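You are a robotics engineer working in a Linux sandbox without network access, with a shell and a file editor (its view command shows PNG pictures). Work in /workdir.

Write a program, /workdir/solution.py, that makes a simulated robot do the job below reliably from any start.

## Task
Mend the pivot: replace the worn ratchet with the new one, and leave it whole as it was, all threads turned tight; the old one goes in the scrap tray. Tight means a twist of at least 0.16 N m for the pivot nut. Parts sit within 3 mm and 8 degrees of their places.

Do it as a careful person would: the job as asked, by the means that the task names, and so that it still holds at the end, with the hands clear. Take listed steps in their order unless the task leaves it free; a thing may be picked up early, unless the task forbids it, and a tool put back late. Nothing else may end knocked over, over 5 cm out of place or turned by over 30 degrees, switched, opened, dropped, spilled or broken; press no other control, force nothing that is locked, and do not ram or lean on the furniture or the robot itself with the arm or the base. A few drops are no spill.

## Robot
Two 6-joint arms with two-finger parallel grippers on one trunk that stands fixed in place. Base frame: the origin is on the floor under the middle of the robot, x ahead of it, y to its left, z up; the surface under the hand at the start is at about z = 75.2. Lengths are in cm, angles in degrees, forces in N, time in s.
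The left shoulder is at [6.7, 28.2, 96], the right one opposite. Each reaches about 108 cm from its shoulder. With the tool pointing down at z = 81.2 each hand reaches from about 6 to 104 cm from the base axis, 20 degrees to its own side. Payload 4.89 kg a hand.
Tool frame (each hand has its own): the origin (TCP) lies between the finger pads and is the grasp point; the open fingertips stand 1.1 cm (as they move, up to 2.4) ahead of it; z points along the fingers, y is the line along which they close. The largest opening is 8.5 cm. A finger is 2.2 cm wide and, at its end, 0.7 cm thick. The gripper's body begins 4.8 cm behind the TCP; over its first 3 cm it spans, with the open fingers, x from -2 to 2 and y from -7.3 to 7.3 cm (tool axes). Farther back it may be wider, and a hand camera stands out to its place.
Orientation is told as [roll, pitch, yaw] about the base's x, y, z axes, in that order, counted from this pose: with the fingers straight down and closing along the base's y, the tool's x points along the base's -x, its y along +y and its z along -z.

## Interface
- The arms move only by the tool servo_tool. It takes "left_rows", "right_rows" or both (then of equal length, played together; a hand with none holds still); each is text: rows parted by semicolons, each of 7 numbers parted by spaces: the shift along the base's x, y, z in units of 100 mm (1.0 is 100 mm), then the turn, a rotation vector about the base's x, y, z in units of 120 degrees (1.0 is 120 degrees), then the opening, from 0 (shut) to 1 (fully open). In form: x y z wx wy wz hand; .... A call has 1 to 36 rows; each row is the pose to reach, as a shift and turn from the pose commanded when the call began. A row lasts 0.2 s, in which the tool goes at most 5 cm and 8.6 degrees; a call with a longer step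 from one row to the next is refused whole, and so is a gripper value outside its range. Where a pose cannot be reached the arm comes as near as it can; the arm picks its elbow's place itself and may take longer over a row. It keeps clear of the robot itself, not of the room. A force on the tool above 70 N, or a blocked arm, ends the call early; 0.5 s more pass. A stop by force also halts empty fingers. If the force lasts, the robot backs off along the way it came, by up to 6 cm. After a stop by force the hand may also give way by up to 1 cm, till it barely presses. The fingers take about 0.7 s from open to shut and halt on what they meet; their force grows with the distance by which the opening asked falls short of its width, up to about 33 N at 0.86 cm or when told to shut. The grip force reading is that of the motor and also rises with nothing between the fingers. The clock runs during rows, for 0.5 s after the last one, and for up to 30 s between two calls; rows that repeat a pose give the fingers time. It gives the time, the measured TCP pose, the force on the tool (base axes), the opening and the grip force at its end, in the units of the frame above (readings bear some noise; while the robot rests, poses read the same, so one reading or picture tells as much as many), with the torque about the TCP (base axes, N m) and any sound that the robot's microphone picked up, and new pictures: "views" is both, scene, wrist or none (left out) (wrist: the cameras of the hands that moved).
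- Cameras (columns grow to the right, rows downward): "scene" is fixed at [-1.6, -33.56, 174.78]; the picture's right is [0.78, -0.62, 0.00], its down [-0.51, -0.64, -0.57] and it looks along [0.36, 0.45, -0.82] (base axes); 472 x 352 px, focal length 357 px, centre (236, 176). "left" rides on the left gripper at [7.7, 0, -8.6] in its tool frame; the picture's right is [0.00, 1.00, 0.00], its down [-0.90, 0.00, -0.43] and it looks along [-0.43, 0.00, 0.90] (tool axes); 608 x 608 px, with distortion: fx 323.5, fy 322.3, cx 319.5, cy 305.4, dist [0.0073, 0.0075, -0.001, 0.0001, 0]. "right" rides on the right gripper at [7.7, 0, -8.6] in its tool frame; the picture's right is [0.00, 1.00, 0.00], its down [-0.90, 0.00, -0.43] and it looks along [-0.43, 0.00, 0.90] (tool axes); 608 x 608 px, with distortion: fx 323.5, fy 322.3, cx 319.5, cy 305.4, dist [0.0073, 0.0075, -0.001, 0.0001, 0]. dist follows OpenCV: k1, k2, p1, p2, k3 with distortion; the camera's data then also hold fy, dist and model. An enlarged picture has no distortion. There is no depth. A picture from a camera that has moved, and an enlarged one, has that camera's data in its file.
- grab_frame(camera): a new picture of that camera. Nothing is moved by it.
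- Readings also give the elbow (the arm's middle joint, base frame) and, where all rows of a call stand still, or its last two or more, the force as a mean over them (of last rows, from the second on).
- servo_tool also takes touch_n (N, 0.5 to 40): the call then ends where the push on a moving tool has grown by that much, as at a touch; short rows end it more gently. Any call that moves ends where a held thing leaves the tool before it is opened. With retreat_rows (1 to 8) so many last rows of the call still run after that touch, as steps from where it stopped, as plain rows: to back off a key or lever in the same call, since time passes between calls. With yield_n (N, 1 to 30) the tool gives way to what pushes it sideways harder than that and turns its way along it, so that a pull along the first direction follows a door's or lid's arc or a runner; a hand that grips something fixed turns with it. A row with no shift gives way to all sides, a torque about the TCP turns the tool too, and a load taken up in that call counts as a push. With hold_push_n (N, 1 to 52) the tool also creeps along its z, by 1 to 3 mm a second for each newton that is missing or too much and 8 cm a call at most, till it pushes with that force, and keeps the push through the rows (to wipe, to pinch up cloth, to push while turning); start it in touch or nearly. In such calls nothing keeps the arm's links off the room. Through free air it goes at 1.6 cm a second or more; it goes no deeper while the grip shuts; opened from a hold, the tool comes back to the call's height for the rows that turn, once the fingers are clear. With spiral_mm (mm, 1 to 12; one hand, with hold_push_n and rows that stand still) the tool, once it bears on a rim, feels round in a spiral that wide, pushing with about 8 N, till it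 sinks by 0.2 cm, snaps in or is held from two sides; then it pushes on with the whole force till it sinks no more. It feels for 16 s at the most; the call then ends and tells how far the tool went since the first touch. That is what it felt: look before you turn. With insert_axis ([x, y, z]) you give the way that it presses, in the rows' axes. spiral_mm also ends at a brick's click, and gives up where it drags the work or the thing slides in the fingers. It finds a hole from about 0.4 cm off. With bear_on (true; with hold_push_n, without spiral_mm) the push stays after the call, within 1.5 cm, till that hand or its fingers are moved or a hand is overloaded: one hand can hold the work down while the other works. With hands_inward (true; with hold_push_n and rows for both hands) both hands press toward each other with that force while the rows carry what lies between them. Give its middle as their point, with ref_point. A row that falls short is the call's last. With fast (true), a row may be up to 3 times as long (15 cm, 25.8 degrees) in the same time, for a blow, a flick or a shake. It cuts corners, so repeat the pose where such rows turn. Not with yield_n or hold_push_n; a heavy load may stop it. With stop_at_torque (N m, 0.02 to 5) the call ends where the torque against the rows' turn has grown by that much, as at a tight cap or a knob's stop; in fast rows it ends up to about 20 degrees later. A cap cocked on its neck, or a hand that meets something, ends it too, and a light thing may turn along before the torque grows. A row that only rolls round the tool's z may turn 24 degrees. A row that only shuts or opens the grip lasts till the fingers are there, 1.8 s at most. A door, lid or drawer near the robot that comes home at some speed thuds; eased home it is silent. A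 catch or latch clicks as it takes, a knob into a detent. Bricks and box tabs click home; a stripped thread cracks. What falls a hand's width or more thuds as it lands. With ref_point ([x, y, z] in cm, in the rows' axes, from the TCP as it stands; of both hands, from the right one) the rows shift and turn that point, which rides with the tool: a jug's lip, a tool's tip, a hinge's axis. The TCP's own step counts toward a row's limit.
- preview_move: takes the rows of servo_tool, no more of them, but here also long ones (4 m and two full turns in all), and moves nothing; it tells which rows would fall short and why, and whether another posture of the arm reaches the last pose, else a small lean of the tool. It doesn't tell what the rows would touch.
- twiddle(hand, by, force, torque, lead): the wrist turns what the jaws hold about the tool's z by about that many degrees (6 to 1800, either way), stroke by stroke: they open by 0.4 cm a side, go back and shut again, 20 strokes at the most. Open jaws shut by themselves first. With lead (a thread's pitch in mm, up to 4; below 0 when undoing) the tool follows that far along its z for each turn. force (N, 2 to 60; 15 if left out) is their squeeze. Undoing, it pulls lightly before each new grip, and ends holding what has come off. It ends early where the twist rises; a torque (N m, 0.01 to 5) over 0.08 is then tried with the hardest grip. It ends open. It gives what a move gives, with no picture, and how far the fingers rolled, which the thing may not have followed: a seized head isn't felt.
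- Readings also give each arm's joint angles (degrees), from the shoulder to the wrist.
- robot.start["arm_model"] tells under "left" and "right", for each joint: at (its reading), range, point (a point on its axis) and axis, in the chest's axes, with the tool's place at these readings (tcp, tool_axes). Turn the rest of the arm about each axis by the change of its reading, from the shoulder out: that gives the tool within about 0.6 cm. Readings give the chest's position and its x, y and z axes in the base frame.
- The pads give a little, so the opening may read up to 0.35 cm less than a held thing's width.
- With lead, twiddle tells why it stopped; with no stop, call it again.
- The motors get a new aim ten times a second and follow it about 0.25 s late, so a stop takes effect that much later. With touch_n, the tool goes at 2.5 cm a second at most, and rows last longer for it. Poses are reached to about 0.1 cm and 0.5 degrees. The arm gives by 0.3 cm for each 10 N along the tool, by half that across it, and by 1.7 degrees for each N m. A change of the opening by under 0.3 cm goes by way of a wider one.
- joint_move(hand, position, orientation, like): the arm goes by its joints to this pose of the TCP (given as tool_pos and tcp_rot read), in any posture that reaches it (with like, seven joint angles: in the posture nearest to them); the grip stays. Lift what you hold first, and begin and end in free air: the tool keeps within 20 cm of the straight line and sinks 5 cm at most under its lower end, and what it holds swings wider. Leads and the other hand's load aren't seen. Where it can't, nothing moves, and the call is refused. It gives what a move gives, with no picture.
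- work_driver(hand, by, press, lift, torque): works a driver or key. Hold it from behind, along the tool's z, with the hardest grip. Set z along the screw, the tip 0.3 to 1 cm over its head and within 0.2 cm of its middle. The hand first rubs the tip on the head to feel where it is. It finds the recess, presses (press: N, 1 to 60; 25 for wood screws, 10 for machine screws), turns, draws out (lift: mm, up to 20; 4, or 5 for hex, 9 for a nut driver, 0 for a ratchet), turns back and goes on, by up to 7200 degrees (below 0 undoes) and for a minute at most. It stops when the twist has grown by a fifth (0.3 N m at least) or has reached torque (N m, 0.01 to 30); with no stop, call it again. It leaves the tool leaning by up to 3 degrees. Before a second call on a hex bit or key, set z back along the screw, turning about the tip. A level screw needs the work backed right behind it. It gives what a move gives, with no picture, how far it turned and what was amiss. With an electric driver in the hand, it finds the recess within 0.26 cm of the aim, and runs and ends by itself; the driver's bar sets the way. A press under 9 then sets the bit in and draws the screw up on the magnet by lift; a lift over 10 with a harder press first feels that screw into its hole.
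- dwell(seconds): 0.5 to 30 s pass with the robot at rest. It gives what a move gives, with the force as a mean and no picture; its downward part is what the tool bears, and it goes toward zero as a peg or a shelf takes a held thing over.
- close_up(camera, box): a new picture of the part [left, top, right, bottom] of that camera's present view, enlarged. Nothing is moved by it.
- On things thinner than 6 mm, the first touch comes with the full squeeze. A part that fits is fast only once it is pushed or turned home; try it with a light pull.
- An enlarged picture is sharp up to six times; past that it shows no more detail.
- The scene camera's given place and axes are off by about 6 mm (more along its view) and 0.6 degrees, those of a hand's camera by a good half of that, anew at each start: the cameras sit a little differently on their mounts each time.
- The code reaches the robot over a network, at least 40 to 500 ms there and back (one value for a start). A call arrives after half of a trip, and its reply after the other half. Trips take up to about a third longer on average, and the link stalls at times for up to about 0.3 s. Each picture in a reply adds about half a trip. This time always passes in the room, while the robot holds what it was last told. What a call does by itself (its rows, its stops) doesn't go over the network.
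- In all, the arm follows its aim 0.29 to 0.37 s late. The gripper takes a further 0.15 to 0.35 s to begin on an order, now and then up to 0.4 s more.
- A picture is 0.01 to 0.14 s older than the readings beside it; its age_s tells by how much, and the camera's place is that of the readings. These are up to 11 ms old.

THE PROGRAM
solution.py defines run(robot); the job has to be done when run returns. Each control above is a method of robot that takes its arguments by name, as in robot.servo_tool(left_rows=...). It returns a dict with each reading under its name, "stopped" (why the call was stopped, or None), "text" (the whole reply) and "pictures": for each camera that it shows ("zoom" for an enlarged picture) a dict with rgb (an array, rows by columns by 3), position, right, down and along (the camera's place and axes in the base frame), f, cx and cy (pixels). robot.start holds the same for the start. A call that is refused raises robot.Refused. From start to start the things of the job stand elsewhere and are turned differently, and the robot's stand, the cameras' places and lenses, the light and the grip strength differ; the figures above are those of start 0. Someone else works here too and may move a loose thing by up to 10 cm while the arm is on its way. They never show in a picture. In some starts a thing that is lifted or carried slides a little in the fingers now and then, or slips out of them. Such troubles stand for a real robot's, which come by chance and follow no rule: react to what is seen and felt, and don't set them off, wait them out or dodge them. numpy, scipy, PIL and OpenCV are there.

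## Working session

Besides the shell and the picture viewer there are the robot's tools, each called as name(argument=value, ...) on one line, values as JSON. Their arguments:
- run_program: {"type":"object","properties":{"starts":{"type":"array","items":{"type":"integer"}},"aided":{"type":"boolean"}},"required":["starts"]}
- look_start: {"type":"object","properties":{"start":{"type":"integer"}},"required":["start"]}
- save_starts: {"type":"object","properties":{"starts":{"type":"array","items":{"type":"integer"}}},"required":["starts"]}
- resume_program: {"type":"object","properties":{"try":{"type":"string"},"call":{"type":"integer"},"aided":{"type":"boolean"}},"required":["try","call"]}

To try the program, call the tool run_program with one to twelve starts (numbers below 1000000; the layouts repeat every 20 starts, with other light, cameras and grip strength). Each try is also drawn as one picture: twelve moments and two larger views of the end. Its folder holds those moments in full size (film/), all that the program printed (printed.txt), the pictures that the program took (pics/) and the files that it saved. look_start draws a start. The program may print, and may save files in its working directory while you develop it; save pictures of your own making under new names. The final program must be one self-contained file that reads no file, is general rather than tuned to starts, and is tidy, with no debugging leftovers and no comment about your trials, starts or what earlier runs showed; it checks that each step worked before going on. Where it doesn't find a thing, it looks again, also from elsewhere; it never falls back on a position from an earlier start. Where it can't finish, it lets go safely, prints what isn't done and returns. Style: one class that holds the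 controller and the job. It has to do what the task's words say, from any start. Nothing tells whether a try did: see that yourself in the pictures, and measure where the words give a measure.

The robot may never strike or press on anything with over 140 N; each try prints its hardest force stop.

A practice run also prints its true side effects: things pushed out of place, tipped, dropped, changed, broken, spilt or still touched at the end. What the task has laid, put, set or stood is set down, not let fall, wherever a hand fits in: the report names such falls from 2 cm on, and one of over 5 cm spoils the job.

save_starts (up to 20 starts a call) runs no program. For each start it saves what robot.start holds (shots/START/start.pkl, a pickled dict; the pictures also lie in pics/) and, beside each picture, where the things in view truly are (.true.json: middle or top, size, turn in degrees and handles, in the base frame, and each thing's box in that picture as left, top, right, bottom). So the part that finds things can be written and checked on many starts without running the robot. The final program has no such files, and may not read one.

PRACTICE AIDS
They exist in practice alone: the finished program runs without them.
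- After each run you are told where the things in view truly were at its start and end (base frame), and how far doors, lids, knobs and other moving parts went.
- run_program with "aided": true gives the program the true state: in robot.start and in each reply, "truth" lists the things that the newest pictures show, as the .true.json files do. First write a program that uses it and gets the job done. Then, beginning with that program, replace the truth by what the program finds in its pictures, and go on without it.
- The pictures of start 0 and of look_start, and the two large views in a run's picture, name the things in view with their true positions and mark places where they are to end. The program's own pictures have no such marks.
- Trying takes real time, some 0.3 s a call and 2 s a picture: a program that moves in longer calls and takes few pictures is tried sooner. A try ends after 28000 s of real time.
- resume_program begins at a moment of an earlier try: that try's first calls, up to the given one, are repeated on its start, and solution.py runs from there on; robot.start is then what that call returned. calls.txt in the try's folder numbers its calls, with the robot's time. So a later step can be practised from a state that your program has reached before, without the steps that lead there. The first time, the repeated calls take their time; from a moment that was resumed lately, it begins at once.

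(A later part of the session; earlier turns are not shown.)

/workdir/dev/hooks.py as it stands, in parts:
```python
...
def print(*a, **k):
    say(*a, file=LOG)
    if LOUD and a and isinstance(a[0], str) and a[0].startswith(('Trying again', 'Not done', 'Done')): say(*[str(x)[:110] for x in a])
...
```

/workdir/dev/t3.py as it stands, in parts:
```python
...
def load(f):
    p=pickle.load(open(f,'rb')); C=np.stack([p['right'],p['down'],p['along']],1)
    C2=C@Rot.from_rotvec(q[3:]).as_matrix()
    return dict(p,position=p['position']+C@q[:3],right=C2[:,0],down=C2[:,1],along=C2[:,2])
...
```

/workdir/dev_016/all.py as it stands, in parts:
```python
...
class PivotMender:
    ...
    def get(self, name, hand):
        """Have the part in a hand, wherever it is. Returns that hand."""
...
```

```bash
cd /workdir && ls runs/043_start56 runs/043_start56/film | head -40; cat runs/043_start56/printed.txt; ls shots; python3 - <<'E'
import json,glob
for s in sorted(glob.glob('shots/*'),key=lambda p:int(p.split('/')[1])):
    seen={}
    for f in glob.glob(s+'/pics/*.true.json')+glob.glob(s+'/*.true.json'):
        d=json.load(open(f))
        things=d if isinstance(d,list) else d.get('things',d)
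        for t in (things if isinstance(things,list) else [dict(name=k,**v) for k,v in things.items()]):
            seen[t['name']]=t
    print(s,{k:v.get('turn') for k,v in seen.items() if any(w in k for w in('ratchet','ring','carrier','cover','nut','helmet'))})
print(seen)
E
```

```text
runs/043_start56:
calls.txt
film
film.png
pics
printed.txt
solution.py

runs/043_start56/film:
00_0s.png
01_38s.png
02_64s.png
03_98s.png
04_123s.png
05_177s.png
06_221s.png
07_306s.png
08_379s.png
09_542s.png
10_642s.png
11_733s.png
The nut holds a twist of 0.35 N m.
Done: the new ratchet is in, the nut is tight, and the worn ratchet is in the tray.
0
1
10
11
12
13
14
15
16
17
18
19
2
3
4
5
6
7
8
9
shots/0 {'new ratchet': None, 'visor carrier': None, 'pivot cover': None, 'pivot nut': None, 'worn ratchet': None, 'green helmet': None}
shots/1 {'new ratchet': None, 'visor carrier': None, 'pivot cover': None, 'pivot nut': None, 'worn ratchet': None, 'green helmet': None}
shots/2 {'new ratchet': None, 'visor carrier': None, 'pivot cover': None, 'pivot nut': None, 'worn ratchet': None, 'green helmet': None}
shots/3 {'new ratchet': None, 'visor carrier': None, 'pivot cover': None, 'pivot nut': None, 'worn ratchet': None, 'green helmet': None}
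shots/4 {'new ratchet': None, 'visor carrier': None, 'pivot cover': None, 'pivot nut': None, 'worn ratchet': None, 'green helmet': None}
shots/5 {'new ratchet': None, 'visor carrier': None, 'pivot cover': None, 'pivot nut': None, 'worn ratchet': None, 'green helmet': None}
shots/6 {'new ratchet': None, 'visor carrier': None, 'pivot cover': None, 'pivot nut': None, 'worn ratchet': None, 'green helmet': None}
shots/7 {'new ratchet': None, 'visor carrier': None, 'pivot cover': None, 'pivot nut': None, 'worn ratchet': None, 'green helmet': None}
shots/8 {'new ratchet': None, 'visor carrier': None, 'pivot cover': None, 'pivot nut': None, 'worn ratchet': None, 'green helmet': None}
shots/9 {'new ratchet': None, 'visor carrier': None, 'pivot cover': None, 'pivot nut': None, 'worn ratchet': None, 'green helmet': None}
shots/10 {'new ratchet': None, 'visor carrier': None, 'pivot cover': None, 'pivot nut': None, 'worn ratchet': None, 'green helmet': None}
shots/11 {'new ratchet': None, 'visor carrier': None, 'pivot cover': None, 'pivot nut': None, 'worn ratchet': None, 'green helmet': None}
shots/12 {'new ratchet': None, 'visor carrier': None, 'pivot cover': None, 'pivot nut': None, 'worn ratchet': None, 'green helmet': None}
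shots/13 {'new ratchet': None, 'visor carrier': None, 'pivot cover': None, 'pivot nut': None, 'worn ratchet': None, 'green helmet': None}
shots/14 {'new ratchet': None, 'visor carrier': None, 'pivot cover': None, 'pivot nut': None, 'worn ratchet': None, 'green helmet': None}
shots/15 {'new ratchet': None, 'visor carrier': None, 'pivot cover': None, 'pivot nut': None, 'worn ratchet': None, 'green helmet': None}
shots/16 {'new ratchet': None, 'visor carrier': None, 'pivot cover': None, 'pivot nut': None, 'worn ratchet': None, 'green helmet': None}
shots/17 {'new ratchet': None, 'visor carrier': None, 'pivot cover': None, 'pivot nut': None, 'worn ratchet': None, 'green helmet': None}
shots/18 {'new ratchet': None, 'visor carrier': None, 'pivot cover': None, 'pivot nut': None, 'worn ratchet': None, 'green helmet': None}
shots/19 {'new ratchet': None, 'visor carrier': None, 'pivot cover': None, 'pivot nut': None, 'worn ratchet': None, 'green helmet': None}
{'new ratchet': {'name': 'new ratchet', 'centre': [31.0, -19.0, 76.9], 'size': [4.0, 4.0, 0.7], 'yaw': -90.0, 'tilt': 0, 'foot_top_z': [76.6, 77.3], 'box': [78, 81, 111, 115]}, 'visor carrier': {'name': 'visor carrier', 'centre': [47.9, 0.6, 104.7], 'size': [5.7, 3.2, 0.7], 'yaw': -90.0, 'tilt': 1, 'foot_top_z': [104.3, 105.1], 'box': [191, 268, 216, 287]}, 'pivot cover': {'name': 'pivot cover', 'centre': [47.9, -0.6, 105.4], 'size': [5.2, 5.2, 0.7], 'yaw': -90.0, 'tilt': 1, 'foot_top_z': [105.0, 105.8], 'box': [131, 250, 196, 309]}, 'pawl': {'name': 'pawl', 'centre': [47.9, -3.6, 103.6], 'size': [1.4, 2.3, 0.9], 'yaw': -90.0, 'tilt': 1, 'foot_top_z': [103.1, 104.1], 'box': [128, 259, 137, 275]}, 'pivot nut': {'name': 'pivot nut', 'centre': [47.9, -0.5, 106.3], 'size': [2.6, 2.6, 1.1], 'yaw': -90.0, 'tilt': 1, 'foot_top_z':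 [105.7, 106.9], 'box': [141, 267, 179, 300]}, 'worn ratchet': {'name': 'worn ratchet', 'centre': [47.9, -0.6, 103.4], 'size': [4.0, 4.0, 0.7], 'yaw': -90.0, 'tilt': 1, 'foot_top_z': [103.0, 103.8], 'box': [171, 252, 193, 268]}, 'scrap tray': {'name': 'scrap tray', 'top': [32.1, 14.8, 76.2], 'size': [10.4, 8.4], 'yaw': -90.0}, 'green helmet': {'name': 'green helmet', 'centre': [48.2, -0.8, 91.9], 'size': [28.3, 25.9, 29.6], 'yaw': -90.0, 'tilt': 1, 'foot_top_z': [76.6, 107.1], 'box': [75, 122, 324, 339]}}
```

```bash
cd /workdir && cat dev/p3_vision.py
```

```text
    # ------------------------------------------------------------------ pictures

    @staticmethod
    def white_of(rgb):
        """The colour that bright grey things have in this camera."""
        pixels = rgb.reshape(-1, 3).astype(float)
        most, least = pixels.max(axis=1), pixels.min(axis=1)
        grey = (most - least < 0.3 * most) & (most > np.median(most)) & (most < 250)
        return np.median(pixels[grey], axis=0) if grey.sum() > 100 else np.full(3, 170.0)

    def view_of(self, hand, picture):
        """A picture with the pose of the tool and of the calibrated camera."""
        turn = np.column_stack([picture[key] for key in ("right", "down", "along")]) @ CAMERA_AXES.T
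        tool = self.frame(np.asarray(picture["position"]) - turn @ CAMERA_PLACE, turn)
        return SimpleNamespace(
            hand=hand, tool=tool, camera=tool @ self.mount[hand],
            image=(picture["rgb"] * (170.0 / self.white[hand])).astype(np.float32),
            focal=np.array([picture["f"], picture.get("fy", picture["f"])]),
            centre=np.array([picture["cx"], picture["cy"]]) - 0.5,
            dist=np.asarray(picture.get("dist", np.zeros(5)), float))

    def look(self, hand, point=None, span=None):
        """A new picture; with a point, enlarged to show about span cm around it."""
        if point is None:
            picture = self.robot.grab_frame(camera=hand)["pictures"][hand]
        else:
            lens = self.lens[hand]
            seen = self.apply(np.linalg.inv(self.tool(hand) @ self.mount[hand]), point)
            middle = lens["f"] * seen[:2] / seen[2] + [lens["cx"], lens["cy"]]
            size = np.array(lens["rgb"].shape[1::-1])
            width = int(np.clip(lens["f"] * span / seen[2], 100, size.min()))
            left, top = (int(v) for v in np.clip(middle - width / 2, 0, size - width))
            picture = self.robot.close_up(
                camera=hand, box=[left, top, left + width, top + width])["pictures"]["zoom"]
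        view = self.view_of(hand, picture)
        self.offset[hand] += 0.3 * (view.tool[:3, 3] - self.tool(hand)[:3, 3])
        return view

    @staticmethod
    def project(view, points):
        seen = (np.asarray(points) - view.camera[:3, 3]) @ view.camera[:3, :3]
        depth = np.maximum(seen[..., 2], 0.1)
        x, y = np.clip(seen[..., 0] / depth, -3, 3), np.clip(seen[..., 1] / depth, -3, 3)
        k1, k2, p1, p2, k3 = view.dist
        r2 = x * x + y * y
        gain = 1 + r2 * (k1 + r2 * (k2 + r2 * k3))
        bent = np.stack([x * gain + 2 * p1 * x * y + p2 * (r2 + 2 * x * x),
                         y * gain + 2 * p2 * x * y + p1 * (r2 + 2 * y * y)], axis=-1)
        return bent * view.focal + view.centre

    @staticmethod
    def on_level(view, pixel, z):
        """Where the ray through a pixel meets the level z."""
        flat = cv2.undistortPoints(
            ((np.reshape(pixel, (-1, 1, 2)) - view.centre) / view.focal), np.eye(3), view.dist)[:, 0]
        rays = np.column_stack([flat, np.ones(len(flat))]) @ view.camera[:3, :3].T
        points = view.camera[:3, 3] + rays * (z - view.camera[2, 3]) / np.minimum(rays[:, 2:], -0.05)
        return points.reshape(np.shape(pixel)[:-1] + (3,))

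    def grain(self, view, point):
        """The size of a pixel at the point."""
        return float(max(1.0, (point - view.camera[:3, 3]) @ view.camera[:3, 2]) / view.focal[0])

    def flatten(self, view, plane, half, cell):
        """The picture as it lies on the plane's x (columns) and y (rows); black where unseen."""
        ticks = np.arange(-round(half / cell), round(half / cell) + 1) * cell
        x, y = np.meshgrid(ticks, ticks)
        pixels = self.project(view, self.apply(plane, np.stack([x, y, 0 * x], axis=-1)))
        blur = 0.4 * cell / self.grain(view, plane[:3, 3])
        image = cv2.GaussianBlur(view.image, (0, 0), min(blur, 6.0)) if blur > 0.5 else view.image
        return cv2.remap(image, pixels.astype(np.float32), None, cv2.INTER_LINEAR)

    @staticmethod
    def coloured(image, colour):
        """Mask of the pixels of a named colour."""
        r, g, b = (image[..., i] + 4.0 for i in range(3))
        if colour == "red":
            return (r > 2.0 * g) & (r > 1.9 * b) & (g < 1.35 * b) & (r > 45)
        if colour == "green":
            return (g > 1.35 * r) & (g > 1.25 * b) & (g > 28)
        if colour == "yellow":
            return (r > 2.2 * b) & (g > 1.9 * b) & (g > 0.7 * r)
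        if colour == "brown":
            return (r > 1.2 * g) & (r < 1.9 * g) & (g > 1.15 * b)
        return np.maximum(np.maximum(r, g), b) < 1.25 * np.minimum(np.minimum(r, g), b)

    @staticmethod
    def blobs(mask, least):
        """The connected patches of a mask as arrays of pixels, largest first."""
        count, labels, stats, _ = cv2.connectedComponentsWithStats(mask.astype(np.uint8))
        order = sorted(range(1, count), key=lambda i: -stats[i, cv2.CC_STAT_AREA])
        return [np.argwhere(labels == i)[:, ::-1].astype(float)
                for i in order[:30] if stats[i, cv2.CC_STAT_AREA] >= least]

    # ------------------------------------------------------------------ outlines

    @staticmethod
    def arc(radius, height, count, x=0.0):
        turn = np.linspace(0, 2 * np.pi, count + 1)
        return np.column_stack([x + radius * np.cos(turn), radius * np.sin(turn), 0 * turn + height])

    def rim(self, name):
        """The top outline of a part, counter-clockwise."""
        radius, top = WIDTH[name] / 2, THICK[name]
        if name == NUT:
            return self.arc(radius - 0.025, top, 72)
        if name == WORN:
            return self.arc(radius - 0.1, top, 72)
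        if name == NEW:
            depth = TOOTH_DEPTH * np.resize([0, 0, 0.45, 0.97, 1, 0.97, 0.45, 0], 8 * TEETH + 1)
            return self.arc(radius - depth, top, 8 * TEETH)
        rim = self.arc(radius, top, 72)
        if name == CARRIER:
            half = TAB_WIDTH / 2
            root = np.sqrt(radius ** 2 - half ** 2)
            corners = [(root, -half, top), (TAB_LENGTH, -half, top), (TAB_LENGTH, half, top), (root, half, top)]
            tab = [np.linspace(a, b, 12, endpoint=False) for a, b in zip(corners, corners[1:])]
            rim = np.vstack([corners[3:], rim[rim[:, 0] < root - 0.03], *tab, corners[3:]])
        return rim

    def edges(self, name, eye):
        """Points, tangents and weights of the edges that show from the eye (part frame)."""
        if name != POSTS and eye[2] < THICK[name] / 2:
            mirror, lift = np.array([1, 1, -1]), np.array([0, 0, THICK[name]])
            points, tangents, weights = self.edges(name, eye * mirror + lift)
            return points * mirror + lift, tangents * mirror, weights
        groups = []

        def add(line, share, facing=0):
            points, tangents = (line[1:] + line[:-1]) / 2, line[1:] - line[:-1]
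            tangents = tangents / np.linalg.norm(tangents, axis=1, keepdims=True)
            sight = (eye - points) / np.linalg.norm(eye - points, axis=1, keepdims=True)
            keep = facing * (np.cross(tangents, [0, 0, 1]) * sight).sum(axis=1) >= 0.1 * facing
            groups.append((points[keep], tangents[keep], np.full(keep.sum(), share / len(points))))

        if name == POSTS:
            posts = [(0.0, STUD_RADIUS, self.stack_top() + 0.1, STUD_SHOULDER)]
            add(self.arc(STUD_TIP_RADIUS, STUD_TOP, 32), 0.4)
            add(self.arc(STUD_TIP_RADIUS, STUD_TOP, 32), 0.8, facing=-1)
            if CARRIER not in self.stack:
                posts.append((PIN_OFFSET, PIN_RADIUS, 0.1, PIN_TOP))
                add(self.arc(PIN_RADIUS, PIN_TOP, 32, PIN_OFFSET), 0.7)
            for x, radius, foot, top in posts:
                across = np.cross([0, 0, 1], eye - [x, 0, 0])
                for side in (-radius, radius):
                    edge = [x, 0, 0] + side * across / np.linalg.norm(across)
                    add(np.linspace(edge + [0, 0, max(foot, top - 1.5)], edge + [0, 0, top], 13), 0.4)
        else:
            rim, down = self.rim(name), np.array([0, 0, -THICK[name]])
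            frontal = np.clip(1.6 * (eye + down)[2] / np.linalg.norm(eye + down), 0.05, 1.0)
            add(rim, 1.0)
            add(rim + down, 0.6 + 1.2 * (1 - frontal), facing=1)
            for x in (0.0, PIN_OFFSET) if name == CARRIER else (0.0,):
                add(self.arc(BORE[name], THICK[name], 28, x), frontal ** 2 * (0.5 if name == COVER or x else 0.8))
            across = rim @ np.cross([0, 0, 1], eye)
            for corner in rim[[across.argmin(), across.argmax()]] if frontal < 1.0 else ():
                add(np.linspace(corner, corner + down, 6), 0.25 * (1 - frontal))
        points, tangents, weights = (np.concatenate(column) for column in zip(*groups))
        return points, tangents, weights / weights.sum()

    def edge_field(self, view, origin, half, cell):
        """The edges on the level of a point, as vectors at twice their angle."""
        flat = cv2.GaussianBlur(self.flatten(view, self.frame(origin), half, cell), (0, 0), 0.7)
        slope = cv2.Sobel(flat, cv2.CV_32F, 1, 0) + 1j * cv2.Sobel(flat, cv2.CV_32F, 0, 1)
        energy = (np.abs(slope) ** 2).sum(axis=2).astype(np.float32)
        field = (slope ** 2).sum(axis=2) / (0.5 * energy + 0.7 * cv2.GaussianBlur(energy, (0, 0), 3.0) + 250.0)
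        return cv2.GaussianBlur(np.dstack([field.real, field.imag]).astype(np.float32), (0, 0), 0.7)

    def matches(self, view, name, poses, reach, cell, before=None):
        """Slide each pose level within reach to where it is most like the view, leaving out the edges
        that a view from before shows too. Returns the likenesses with the slid poses, best first."""
        origin = self.apply(poses[0], (0, 0, STUD_TOP if name == POSTS else THICK[name]))
        eye = view.camera[:3, 3] - origin

        def shadow(points):
            points = points - origin
            return (eye + (points - eye) * eye[2] / (eye[2] - points[:, 2:]))[:, :2]

        templates = []
        for pose in poses:
            points, tangents, weights = self.edges(name, self.apply(np.linalg.inv(pose), view.camera[:3, 3]))
            places = shadow(self.apply(pose, points))
            run = (shadow(self.apply(pose, points + 0.01 * tangents)) - places) @ [1, 1j]
            templates.append((places, -np.exp(2j * np.angle(run)) * weights))
        extent = min(max(np.abs(places).max() for places, _ in templates), 12.0) + 1.0
        field = self.edge_field(view, origin, reach + extent, cell)
        if before is not None:
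            shared = (field * self.edge_field(before, origin, reach + extent, cell)).sum(axis=2)
            field *= 1.0 - np.clip(1.5 * shared / ((field ** 2).sum(axis=2) + 1e-3), 0.0, 1.0)[..., None]
        steps = int(reach / cell)
        window, found = 2 * steps + 1, []
        for pose, (places, wanted) in zip(poses, templates):
            corners = np.clip(np.round(places / cell).astype(int) + len(field) // 2 - steps, 0, len(field) - window)
            score = np.zeros((window, window), np.float32)
            for (x, y), w in zip(corners, wanted):
                patch = field[y:y + window, x:x + window]
                score += np.float32(w.real) * patch[..., 0] + np.float32(w.imag) * patch[..., 1]
            row, column = np.unravel_index(score.argmax(), score.shape)
            shift = np.array([column - steps, row - steps, 0]) * cell
            found.append((float(score[row, column]), self.frame(shift) @ pose))
        return sorted(found, key=lambda entry: -entry[0])

    def match(self, view, name, pose, reach, spins=(0.0,), cell=0.04):
        """Best likeness and pose of a part slid within reach and spun about its axis."""
        return self.matches(view, name, [pose @ self.frame(yaw=spin) for spin in spins], reach, cell)[0]

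    def snap(self, view, name, pose, reach):
        """For each edge point of the part, the picture's edge within reach of it."""
        points, tangents, weights = self.edges(name, self.apply(np.linalg.inv(pose), view.camera[:3, 3]))
        grain = self.grain(view, pose[:3, 3])
        pixels = self.project(view, self.apply(pose, points))
        along = self.project(view, self.apply(pose, points + 0.01 * tangents)) - pixels
        along /= np.linalg.norm(along, axis=1, keepdims=True)
        across = along[:, ::-1] * [1, -1]
        width = max(reach / grain, 2.0)
        offsets = np.arange(-np.ceil(2 * width) - 2, np.ceil(2 * width) + 3) / 2
        line = pixels[:, None] + offsets[:, None] * across[:, None]
        image = cv2.GaussianBlur(view.image, (0, 0), 1.0)
        profile = sum(cv2.remap(image, (line + k * along[:, None]).astype(np.float32), None,
                                cv2.INTER_LINEAR, borderMode=cv2.BORDER_REPLICATE) for k in (-2, 0, 2)) / 3
        strength = np.linalg.norm(profile[:, 2:] - profile[:, :-2], axis=2)
        before, peak, after = strength[:, :-2], strength[:, 1:-1], strength[:, 2:]
        offsets = offsets[2:-2]
        merit = peak * (peak >= before) * (peak > after) * np.exp(-(offsets / width) ** 2)
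        pick = np.arange(len(points)), merit.argmax(axis=1)
        fine = (after - before)[pick] / (4 * (2 * peak - before - after)[pick].clip(1e-3))
        found = pixels + (offsets[pick[1]] + fine.clip(-0.25, 0.25))[:, None] * across
        clear = (merit[pick] > 0) * peak[pick] ** 2 / (peak[pick] ** 2 + 4.0)
        return SimpleNamespace(view=view, points=points, found=found, across=across * grain,
                               weights=weights * clear, tolerance=max(0.025, 0.8 * grain))

    def refine(self, views, name, pose, spread, reach=0.12):
        """Fit the pose to the edges in the views; spread is how far each of its six
        numbers may stray. Returns the share of the edges that were found, and the pose."""
        spread, step = np.asarray(spread, float), np.zeros(6)

        def misses(sight, step):
            pixels = self.project(sight.view, self.apply(self.nudged(pose, step), sight.points))
            return ((pixels - sight.found) * sight.across).sum(axis=1) / sight.tolerance

        for band in np.geomspace(reach, 0.05, 4):
            sights = [self.snap(view, name, self.nudged(pose, step), band) for view in views]
            weights = np.concatenate([sight.weights for sight in sights])
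            for _ in range(3):
                errors = np.array([np.concatenate([misses(sight, step + probe) for sight in sights])
                                   for probe in np.vstack([np.zeros(6), 1e-3 * np.eye(6)])])
                slopes = (errors[1:] - errors[0]) / 1e-3
                trust = 100 * weights / (1 + (errors[0] * 0.04 / band) ** 2) ** 2
                step = step - np.linalg.solve((slopes * trust) @ slopes.T + np.diag(spread ** -2),
                                              (slopes * trust) @ errors[0] + step / spread ** 2)
        support = np.mean([sight.weights @ np.exp(-0.5 * misses(sight, step) ** 2) for sight in sights])
        return float(support), self.nudged(pose, step)

    def support_beside(self, views, name, pose):
        """How well a leaning part fits 1 cm to either side. Mere straight edges fit there just as well."""
        level = np.cross(pose[:3, 2], (0, 0, 1))
        poses = [self.frame(side * level / np.linalg.norm(level)) @ pose for side in (-1, 1)]
        return max(self.refine(views, name, beside, (0.03, 0.03, 0.03, 1, 1, 0.01))[0] for beside in poses)

    def has_colour(self, view, name, pose):
        """Whether the top face has the part's colour; bare metal and gloss take on any."""
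        ring = np.vstack([self.arc(share * WIDTH[name] / 2, THICK[name], 24) for share in (0.5, 0.75)])
        pixels = self.project(view, self.apply(pose, ring)).astype(np.float32)
        face = cv2.remap(view.image, pixels[None], None, cv2.INTER_LINEAR)
        share = {colour: self.coloured(face, colour).mean() for colour in ("yellow", "brown", "grey")}
        if name in (NUT, COVER):
            return share["yellow"] < 0.5
        return share[{RING: "yellow", WORN: "brown"}.get(name, "grey")] > 0.5

    @staticmethod
    def spins(name, known):
        """The turns about its axis that a part has to be tried at."""
        if name == NEW:
            return np.linspace(-180 / TEETH, 180 / TEETH, 8, endpoint=False)
        if name == CARRIER:
            return np.arange(-28.0, 28.1, 2.0) if known else np.arange(0.0, 360.0, 4.0)
        return (0.0,)

    def attitudes(self, name, point):
        """Poses round a point that cover every way in which a part can lie, lean or stand."""
        spins = np.arange(0.0, 360.0, 20.0) if name == CARRIER else (0.0,)
        turns = [(azimuth, tilt, spin) for tilt in np.arange(0.0, 91.0, 15.0) for spin in spins
                 for azimuth in np.linspace(0, 360, 1 + int(24 * np.sin(np.radians(tilt))), endpoint=False)]
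        lower = self.frame((0, 0, -THICK[name] / 2))
        return [self.frame(point, axes) @ lower for axes in Rotation.from_euler("ZYZ", turns, degrees=True).as_matrix()]

    def neighbours(self, name, pose):
        """Poses that are tipped and spun a little from this one."""
        spins = np.arange(-12.0, 13.0, 4.0) if name == CARRIER else self.spins(name, False)[::2]
        return [self.nudged(pose, np.array([0, 0, 0, x, y, spin]))
                for x, y, spin in product((0, -6, 6), (0, -6, 6), spins)]

    def crossing(self, views, points):
        """Where the rays from each view's camera through its point meet."""
        eyes = np.array([view.camera[:3, 3] for view in views])
        rays = (points - eyes) / np.linalg.norm(points - eyes, axis=1, keepdims=True)
        across = np.eye(3) - rays[:, :, None] * rays[:, None, :]
        return np.linalg.solve(across.sum(axis=0), np.einsum("nij,nj->i", across, eyes))

    def changes(self, before, now):
        """Points on the bench at which two views from one place differ, the clearest first."""
        def shade(image):
            return np.log(cv2.GaussianBlur(image, (0, 0), 0.8) + 15.0)

        def excess(old):
            near = np.ones((5, 5), np.uint8)
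            return np.maximum(new - cv2.dilate(old, near), cv2.erode(old, near) - new).max(axis=2)

        pixels = np.moveaxis(np.indices(now.image.shape[1::-1], float), 0, -1).swapaxes(0, 1)
        origins = self.project(before, self.on_level(now, pixels, self.board_z)).astype(np.float32)
        old, new = shade(before.image), shade(now.image)
        new -= np.median(new - old, axis=(0, 1))
        aligned = cv2.remap(old, origins, None, cv2.INTER_LINEAR, borderMode=cv2.BORDER_REPLICATE)
        change = np.clip(np.minimum(excess(old), excess(aligned)) - 0.05, 0.0, 0.2)
        change[self.coloured(now.image, "green") & self.coloured(before.image, "green")] = 0.0

        half, cell, origin = 32.0, 0.2, np.append(now.tool[:2, 3], self.board_z)
        flat = self.flatten(SimpleNamespace(**{**vars(now), "image": change}), self.frame(origin), half, cell)
        flat = cv2.GaussianBlur(flat, (0, 0), 1.1 / cell)
        flat *= flat == maximum_filter(flat, int(4.0 / cell))
        peaks = []
        while len(peaks) < 8 and flat.max() > 0.003:
            row, column = np.unravel_index(flat.argmax(), flat.shape)
            peaks.append(origin + (column * cell - half, row * cell - half, 0))
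            cv2.circle(flat, (int(column), int(row)), int(4.0 / cell), 0.0, cv2.FILLED)
        return peaks
```

```bash
cd /workdir && sed -n 1,268p dev/p4_find.py
```

```text
    # ------------------------------------------------------------------ the pivot

    def helmet_in(self, view):
        """Area and middle of the largest green thing in a view."""
        level = self.board_z + 0.6 * PLATE_ABOVE_BOARD
        for patch in self.blobs(self.coloured(view.image, "green"), 400)[:1]:
            middle = self.on_level(view, patch.mean(axis=0), level)
            return len(patch) * self.grain(view, middle) ** 2, middle
        return 0.0, None

    def pivot_in(self, view):
        """The pivot as seen from above: the nut on its cover, beside the red pawl."""
        plate_z = self.board_z + PLATE_ABOVE_BOARD
        green = cv2.dilate(self.coloured(view.image, "green").astype(np.uint8), np.ones((25, 25)))
        for patch in self.blobs(self.coloured(view.image, "red"), 30)[:8]:
            pawl = self.on_level(view, patch.mean(axis=0), plate_z + PAWL_TOP)
            area = len(patch) * self.grain(view, pawl) ** 2
            if not 0.6 < area < 9.0 or not green[patch[:, 1].astype(int), patch[:, 0].astype(int)].any():
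                continue
            close = self.look(view.hand, pawl, 16.0)
            guess = self.frame((*pawl[:2], plate_z + SEAT[NUT]))
            likeness, nut = self.match(close, NUT, guess, PAWL_OFFSET + 1.5, cell=0.07)
            away = nut[:2, 3] - pawl[:2]
            if likeness > 0.2 and abs(np.linalg.norm(away) - PAWL_OFFSET) < 1.2:
                return self.frame((*nut[:2, 3], plate_z), yaw=np.degrees(np.arctan2(away[1], away[0])))
        return None

    def find_pivot(self, hand):
        """Look for the pivot from over the helmet, then from all along the bench."""
        views = [self.view_of(side, self.lens[side]) for side in SIDE]
        middle = max((self.helmet_in(view) for view in views), key=lambda seen: seen[0])[1]
        stations = [(45.0, y) for y in (0.0, -20.0, 20.0)] + [(60.0, 0.0)]
        for attempt in range(2 * len(stations) + 2):
            if attempt >= 2 and attempt % 2 == 0 or middle is None:
                middle = stations[(attempt // 2 - 1) % len(stations)]
            place = (np.clip(middle[0], 30.0, 65.0), np.clip(middle[1], -30.0, 30.0), self.travel_z())
            self.travel(hand, self.tool_frame(place, 0.0))
            view = self.look(hand)
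            self.pivot = self.pivot_in(view)
            if self.pivot is not None:
                return
            middle = self.helmet_in(view)[1]
        raise RuntimeError("the pivot is nowhere to be seen")

    def feel(self, hand, point, yaw, doubt):
        """The height at which the shut fingertips touch, within doubt of a point's."""
        self.opening[hand] = 0.0
        self.move(hand, self.aimed(point, (0, 0, self.tip(0) + doubt), yaw), pace=0.8)
        if not self.rise(hand, -1.8 * doubt, pace=0.12, touch_n=2.0):
            raise RuntimeError("the fingers feel nothing")
        height = self.tool(hand)[2, 3] - self.tip(0)
        self.rise(hand, 3.0)
        self.opening[hand] = FULL_OPENING
        return height

    def calibrate(self, hand):
        """Find how the camera sits on the hand, and the exact place of the pivot, by
        feeling the top of the nut and looking at it from several sides."""
        top = self.apply(self.on_stud(SEAT[NUT]), (0, 0, THICK[NUT]))
        nominal, views, marks, felt = self.mount[hand], [], [], None

        def mark(view, reach, depth):
            guess = self.frame(top - [0, 0, THICK[NUT]])
            likeness, pose = self.match(view, NUT, guess, reach)
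            support, pose = self.refine([view], NUT, pose, (1, 1, depth, 1.5, 1.5, 0.01))
            if likeness < 0.2 or support < 0.3:
                return None
            return self.project(view, self.apply(pose, (0, 0, THICK[NUT])))

        def misses(numbers):
            errors = [numbers[3:] / (0.4, 0.4, 0.8, 0.5, 0.5, 0.5)]
            errors.append([(numbers[2] - top[2]) / 2.0 if felt is None else (numbers[2] - felt) / 0.01])
            self.mount[hand] = self.nudged(nominal, numbers[3:])
            for view, pixel in zip(views, marks):
                view.camera = view.tool @ self.mount[hand]
                if pixel is not None:
                    errors.append((self.project(view, numbers[:3]) - pixel) * self.grain(view, top) / 0.015)
            return np.concatenate(errors)

        def solve():
            fit = least_squares(misses, np.append(top, np.zeros(6)), loss="soft_l1", f_scale=3.0)
            misses(fit.x)
            return fit.x[:3]

        self.opening[hand] = FULL_OPENING
        for yaw, spot in CALIBRATION_VIEWS:
            self.travel(hand, self.aimed(top, spot, yaw))
            views.append(self.look(hand, top, 9.0))
            marks.append(mark(views[-1], 1.5, 0.5))
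            top = solve()
        if sum(pixel is not None for pixel in marks) < len(marks) - 2:
            raise RuntimeError("the nut does not show clearly")

        felt = self.feel(hand, top, CALIBRATION_VIEWS[-1][0], 2.5)
        top = solve()
        marks[:] = [mark(view, 0.3, 0.05) for view in views]
        top = solve()

        cover = self.frame(top - [0, 0, THICK[NUT] + THICK[COVER]], yaw=self.heading(self.pivot))
        cover = self.refine(views, COVER, cover, (0.1, 0.1, 0.1, 2, 2, 0.01), reach=0.2)[1]
        self.pivot = self.frame(top, cover[:3, :3]) @ self.frame((0, 0, -SEAT[NUT] - THICK[NUT]))
        tabs = [self.match(view, CARRIER, self.on_stud(SEAT[CARRIER]), 0.05, np.arange(-24, 25, 2.0))
                for view in views]
        tab = max(tabs, key=lambda found: found[0])[1]
        self.pivot = tab @ self.frame((0, 0, -SEAT[CARRIER]))
        self.pivot[:3, 3] += top - self.apply(self.pivot, (0, 0, SEAT[NUT] + THICK[NUT]))
        self.board_z = self.pivot[2, 3] - PLATE_ABOVE_BOARD

    def facing(self, heading):
        """The tool's yaw along a heading, or against it where the wrist needs that."""
        return heading if abs(heading) < YAW_LIMIT else self.wrap(heading, 180.0)

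    def stud_yaw(self):
        """The yaw at which the fingers close across the line from the pawl to the guide pin."""
        return self.facing(self.heading(self.pivot))

    def rolled(self, pivot, point):
        """The pivot's frame once the helmet has rolled in its cradle, so that the stud runs through the point."""
        centre = self.frame((0, 0, -PLATE_ABOVE_CENTRE))
        x, y, z = self.apply(np.linalg.inv(pivot @ centre), point)
        return self.nudged(pivot @ centre, np.degrees([0, 0, 0, -y, x, 0]) / z) @ np.linalg.inv(centre)

    def sight_posts(self, hand):
        """Bring the pivot's place up to date from a look at the stud and the guide pin."""
        for spot in ((4.5, 0, 5.5), (5.5, 2.5, 7.0), (5.5, -2.5, 7.0)):
            tip = self.apply(self.pivot, (0, 0, STUD_TOP))
            self.travel(hand, self.aimed(tip, spot, self.stud_yaw()))
            view = self.look(hand, self.apply(self.pivot, (1.0, 0, 2.0)), 9.0)
            pin_shows = CARRIER not in self.stack
            spins = np.arange(-16, 17, 2.0) if pin_shows else (0.0,)
            likeness, pose = self.match(view, POSTS, self.pivot, 1.5, spins, 0.03)
            for _ in range(2):
                support, pose = self.refine([view], POSTS, pose, (1, 1, 0.001, 0.01, 0.01, 3 if pin_shows else 0.01))
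                turned = self.pivot @ self.frame(yaw=self.heading(pose) - self.heading(self.pivot))
                pose = self.rolled(turned, self.apply(pose, (0, 0, STUD_TOP)))
            if likeness > 0.3 and support > 0.4:
                self.pivot, self.sighted_by = pose, hand
                return
        raise RuntimeError("the stud does not show")

    # ------------------------------------------------------------------ the parts

    def sight(self, hand, name, guess, reach, depth, tilt, known=True, earlier=(), least=0.3):
        """Look for a part within reach of the guess; its height and tilt may be off by about
        depth and tilt. Returns its pose, or None, and the view."""
        view = self.look(hand, self.apply(guess, (0, 0, THICK[name])), 2 * (EXTENT[name] + reach + 1.0))
        likeness, pose = self.match(view, name, guess, reach, self.spins(name, known), 0.04 + 0.01 * reach)
        spread = (1, 1, depth, tilt, tilt, 5 if name in (CARRIER, NEW) else 0.01)
        support, pose = self.refine([*earlier, view], name, pose, spread, 0.12 + 0.1 * depth)
        found = likeness > least and support > 0.42 and self.has_colour(view, name, pose)
        return pose if found else None, view

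    def on_top(self, hand, name, height, reach=1.2):
        """The pose of a part that sits on the stud at about that height, or None."""
        self.opening[hand] = min(FULL_OPENING, WIDTH[name] + 3.0)
        guess = self.on_stud(height)
        top = self.apply(guess, (0, 0, THICK[name]))
        self.travel(hand, self.aimed(top, (1.5, 0, 5.0 + STUD_TOP - SEAT[name] - THICK[name]), self.stud_yaw()))
        return self.sight(hand, name, guess, reach, 0.25, 0.5 if name == NUT else 2.0,
                          least=0.52 if name in (NUT, COVER) else 0.3)[0]

    def find_on_stud(self, hand, name, height):
        """The pose of the top part of the stack. If it is missing, its place counts as unknown."""
        pose = self.on_top(hand, name, height)
        if pose is None:
            self.stack.remove(name)
            self.last_seen[name] = self.pivot[:3, 3]
            raise RuntimeError(f"the {name} does not show on the stud")
        if name == CARRIER:
            self.pivot = self.pivot @ self.frame(yaw=self.heading(pose) - self.heading(self.pivot))
        self.pivot = self.rolled(self.pivot, self.middle(name, pose))
        return pose

    def height_of(self, pose):
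        return float(self.apply(np.linalg.inv(self.pivot), pose[:3, 3])[2])

    def on_helmet(self, pose):
        return pose[2, 3] > self.pivot[2, 3] - PLATE_ABOVE_CENTRE

    def in_hand(self, hand, name):
        """The pose of the held part in the tool frame. One that does not show level between
        the fingers is taken to hang as low as it can."""
        for reach in (0.8, 2.0):
            guess = self.tool(hand) @ self.hold[hand]
            pose, view = self.sight(hand, name, guess, reach, 0.5, 1.5 if name == NUT else 4.0,
                                    least=0.52 if name == CARRIER else 0.38)
            if pose is not None:
                self.hold[hand] = np.linalg.inv(view.tool) @ pose
                return self.hold[hand]
        self.hold[hand][2, 3] = self.tip(WIDTH[name]) + EXTENT[name]
        raise RuntimeError(f"the {name} does not show level between the fingers")

    def survey(self, hand, ahead, aside, yaw, lift=0.0):
        """A picture of the bench from high up on the hand's own side of the helmet."""
        place = (self.pivot[0, 3] + ahead, self.pivot[1, 3] + SIDE[hand] * aside, self.travel_z() + lift)
        self.travel(hand, self.tool_frame(place, yaw))
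        return self.look(hand)

    def overview(self, station):
        hand, ahead, aside = station
        self.opening[hand] = FULL_OPENING
        return self.survey(hand, ahead, aside, -SIDE[hand] * 90.0, 12.0 * (station == PIVOT_VIEW))

    def note_bench(self):
        """Keep pictures of the whole bench, against which a part that has gone astray will show."""
        self.overviews = {station: self.overview(station) for station in SEARCH_VIEWS}

    def candidates(self, view, name):
        """Points on the bench at which the view looks most like the part lying flat, best first."""
        spins = np.arange(0.0, 360.0, 15.0) if name == CARRIER else self.spins(name, False)[::2]
        found = []
        for shift in np.mgrid[-24:25:8, -24:25:8, 0:1].reshape(3, -1).T:
            guess = self.frame(np.append(view.tool[:2, 3], self.board_z) + shift)
            pixel = self.project(view, guess[:3, 3])
            if (pixel > 0).all() and (pixel < view.image.shape[1::-1]).all():
                found.append(self.match(view, name, guess, 4.2, spins, 0.12))
        found = [entry for entry in found if entry[0] > 0.15 and self.has_colour(view, name, entry[1])]
        return [pose[:3, 3] for likeness, pose in sorted(found, key=lambda entry: -entry[0])]

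    def guesses(self, view, name, point, reach, before):
        """The few poses within reach of a point, in any attitude, that are most like the view."""
        toothless = WORN if name == NEW else name
        rough = self.matches(view, toothless, self.attitudes(name, point), reach, 0.16, before)
        distinct = []
        for likeness, pose in rough[:200]:
            steps = [self.apply(pose, (1, 0, 0)) - self.apply(other, (1, 0, 0)) for other in distinct]
            if likeness > 0.65 * rough[0][0] and len(distinct) < 8 and self.has_colour(view, name, pose) and all(
                    np.linalg.norm(step) > 0.9 or abs(pose[:3, 2] @ other[:3, 2]) < 0.93
                    for step, other in zip(steps, distinct)):
                distinct.append(pose)
        closer = [self.matches(view, name, self.neighbours(name, pose), 0.5, 0.07, before)[0] for pose in distinct]
        return [pose for likeness, pose in sorted(closer, key=lambda entry: -entry[0])[:5] if likeness > 0.25]

    def recognise(self, hand, name, point, reach, before):
        """The pose of a part that lies, leans or stands within reach of a point, from two views; or None."""
        span, home = 2 * (EXTENT[name] + reach + 1.0), self.aim[hand]
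        views = [self.look(hand, point, span)]
        guesses = self.guesses(views[0], name, point, reach, before)
        if not guesses:
            return None
        x, y = home[:2, 3] - self.pivot[:2, 3]
        aside = np.array([0, SIDE[hand], 0] if abs(x) > abs(y) else [np.copysign(1, -x), 0, 0])
        self.travel(hand, self.frame(0.25 * (views[0].camera[2, 3] - point[2]) * aside) @ home)
        views.append(self.look(hand, point, span))
        self.travel(hand, home)
        found = []
        for pose in guesses:
            middles = np.array([self.middle(name, seen)
                                for seen in (pose, self.match(views[1], name, pose, 1.8, cell=0.07)[1])])
            middle = self.crossing(views, middles)
            if abs(middle[2] - point[2]) < 3.5:
                pose = self.frame(middle - middles[0]) @ pose
                spread = (1, 1, 1, 8, 8, 8 if name in (CARRIER, NEW) else 0.01)
                found.append(self.refine(views, name, pose, spread, 0.25))
        support, pose = max(found, key=lambda entry: entry[0], default=(0.0, None))
        if support < 0.55 or not all(self.has_colour(view, name, pose) for view in views):
            return None
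        if self.lean(pose) > STEEP and self.support_beside(views, name, pose) > 0.75 * support:
            return None
        return pose if pose[2, 2] > 0 else self.nudged(pose, np.array([0, 0, THICK[name], 180, 0, 0]))

    def lies_at(self, point):
        """The middles of the parts that are known to lie under or at a point."""
        return [self.middle(name, plan.pose) for name, plan in self.lying.items()
                if np.linalg.norm(point[:2] - plan.pose[:2, 3]) < WIDTH[name] / 2]

    def first_hit(self, view, point):
```

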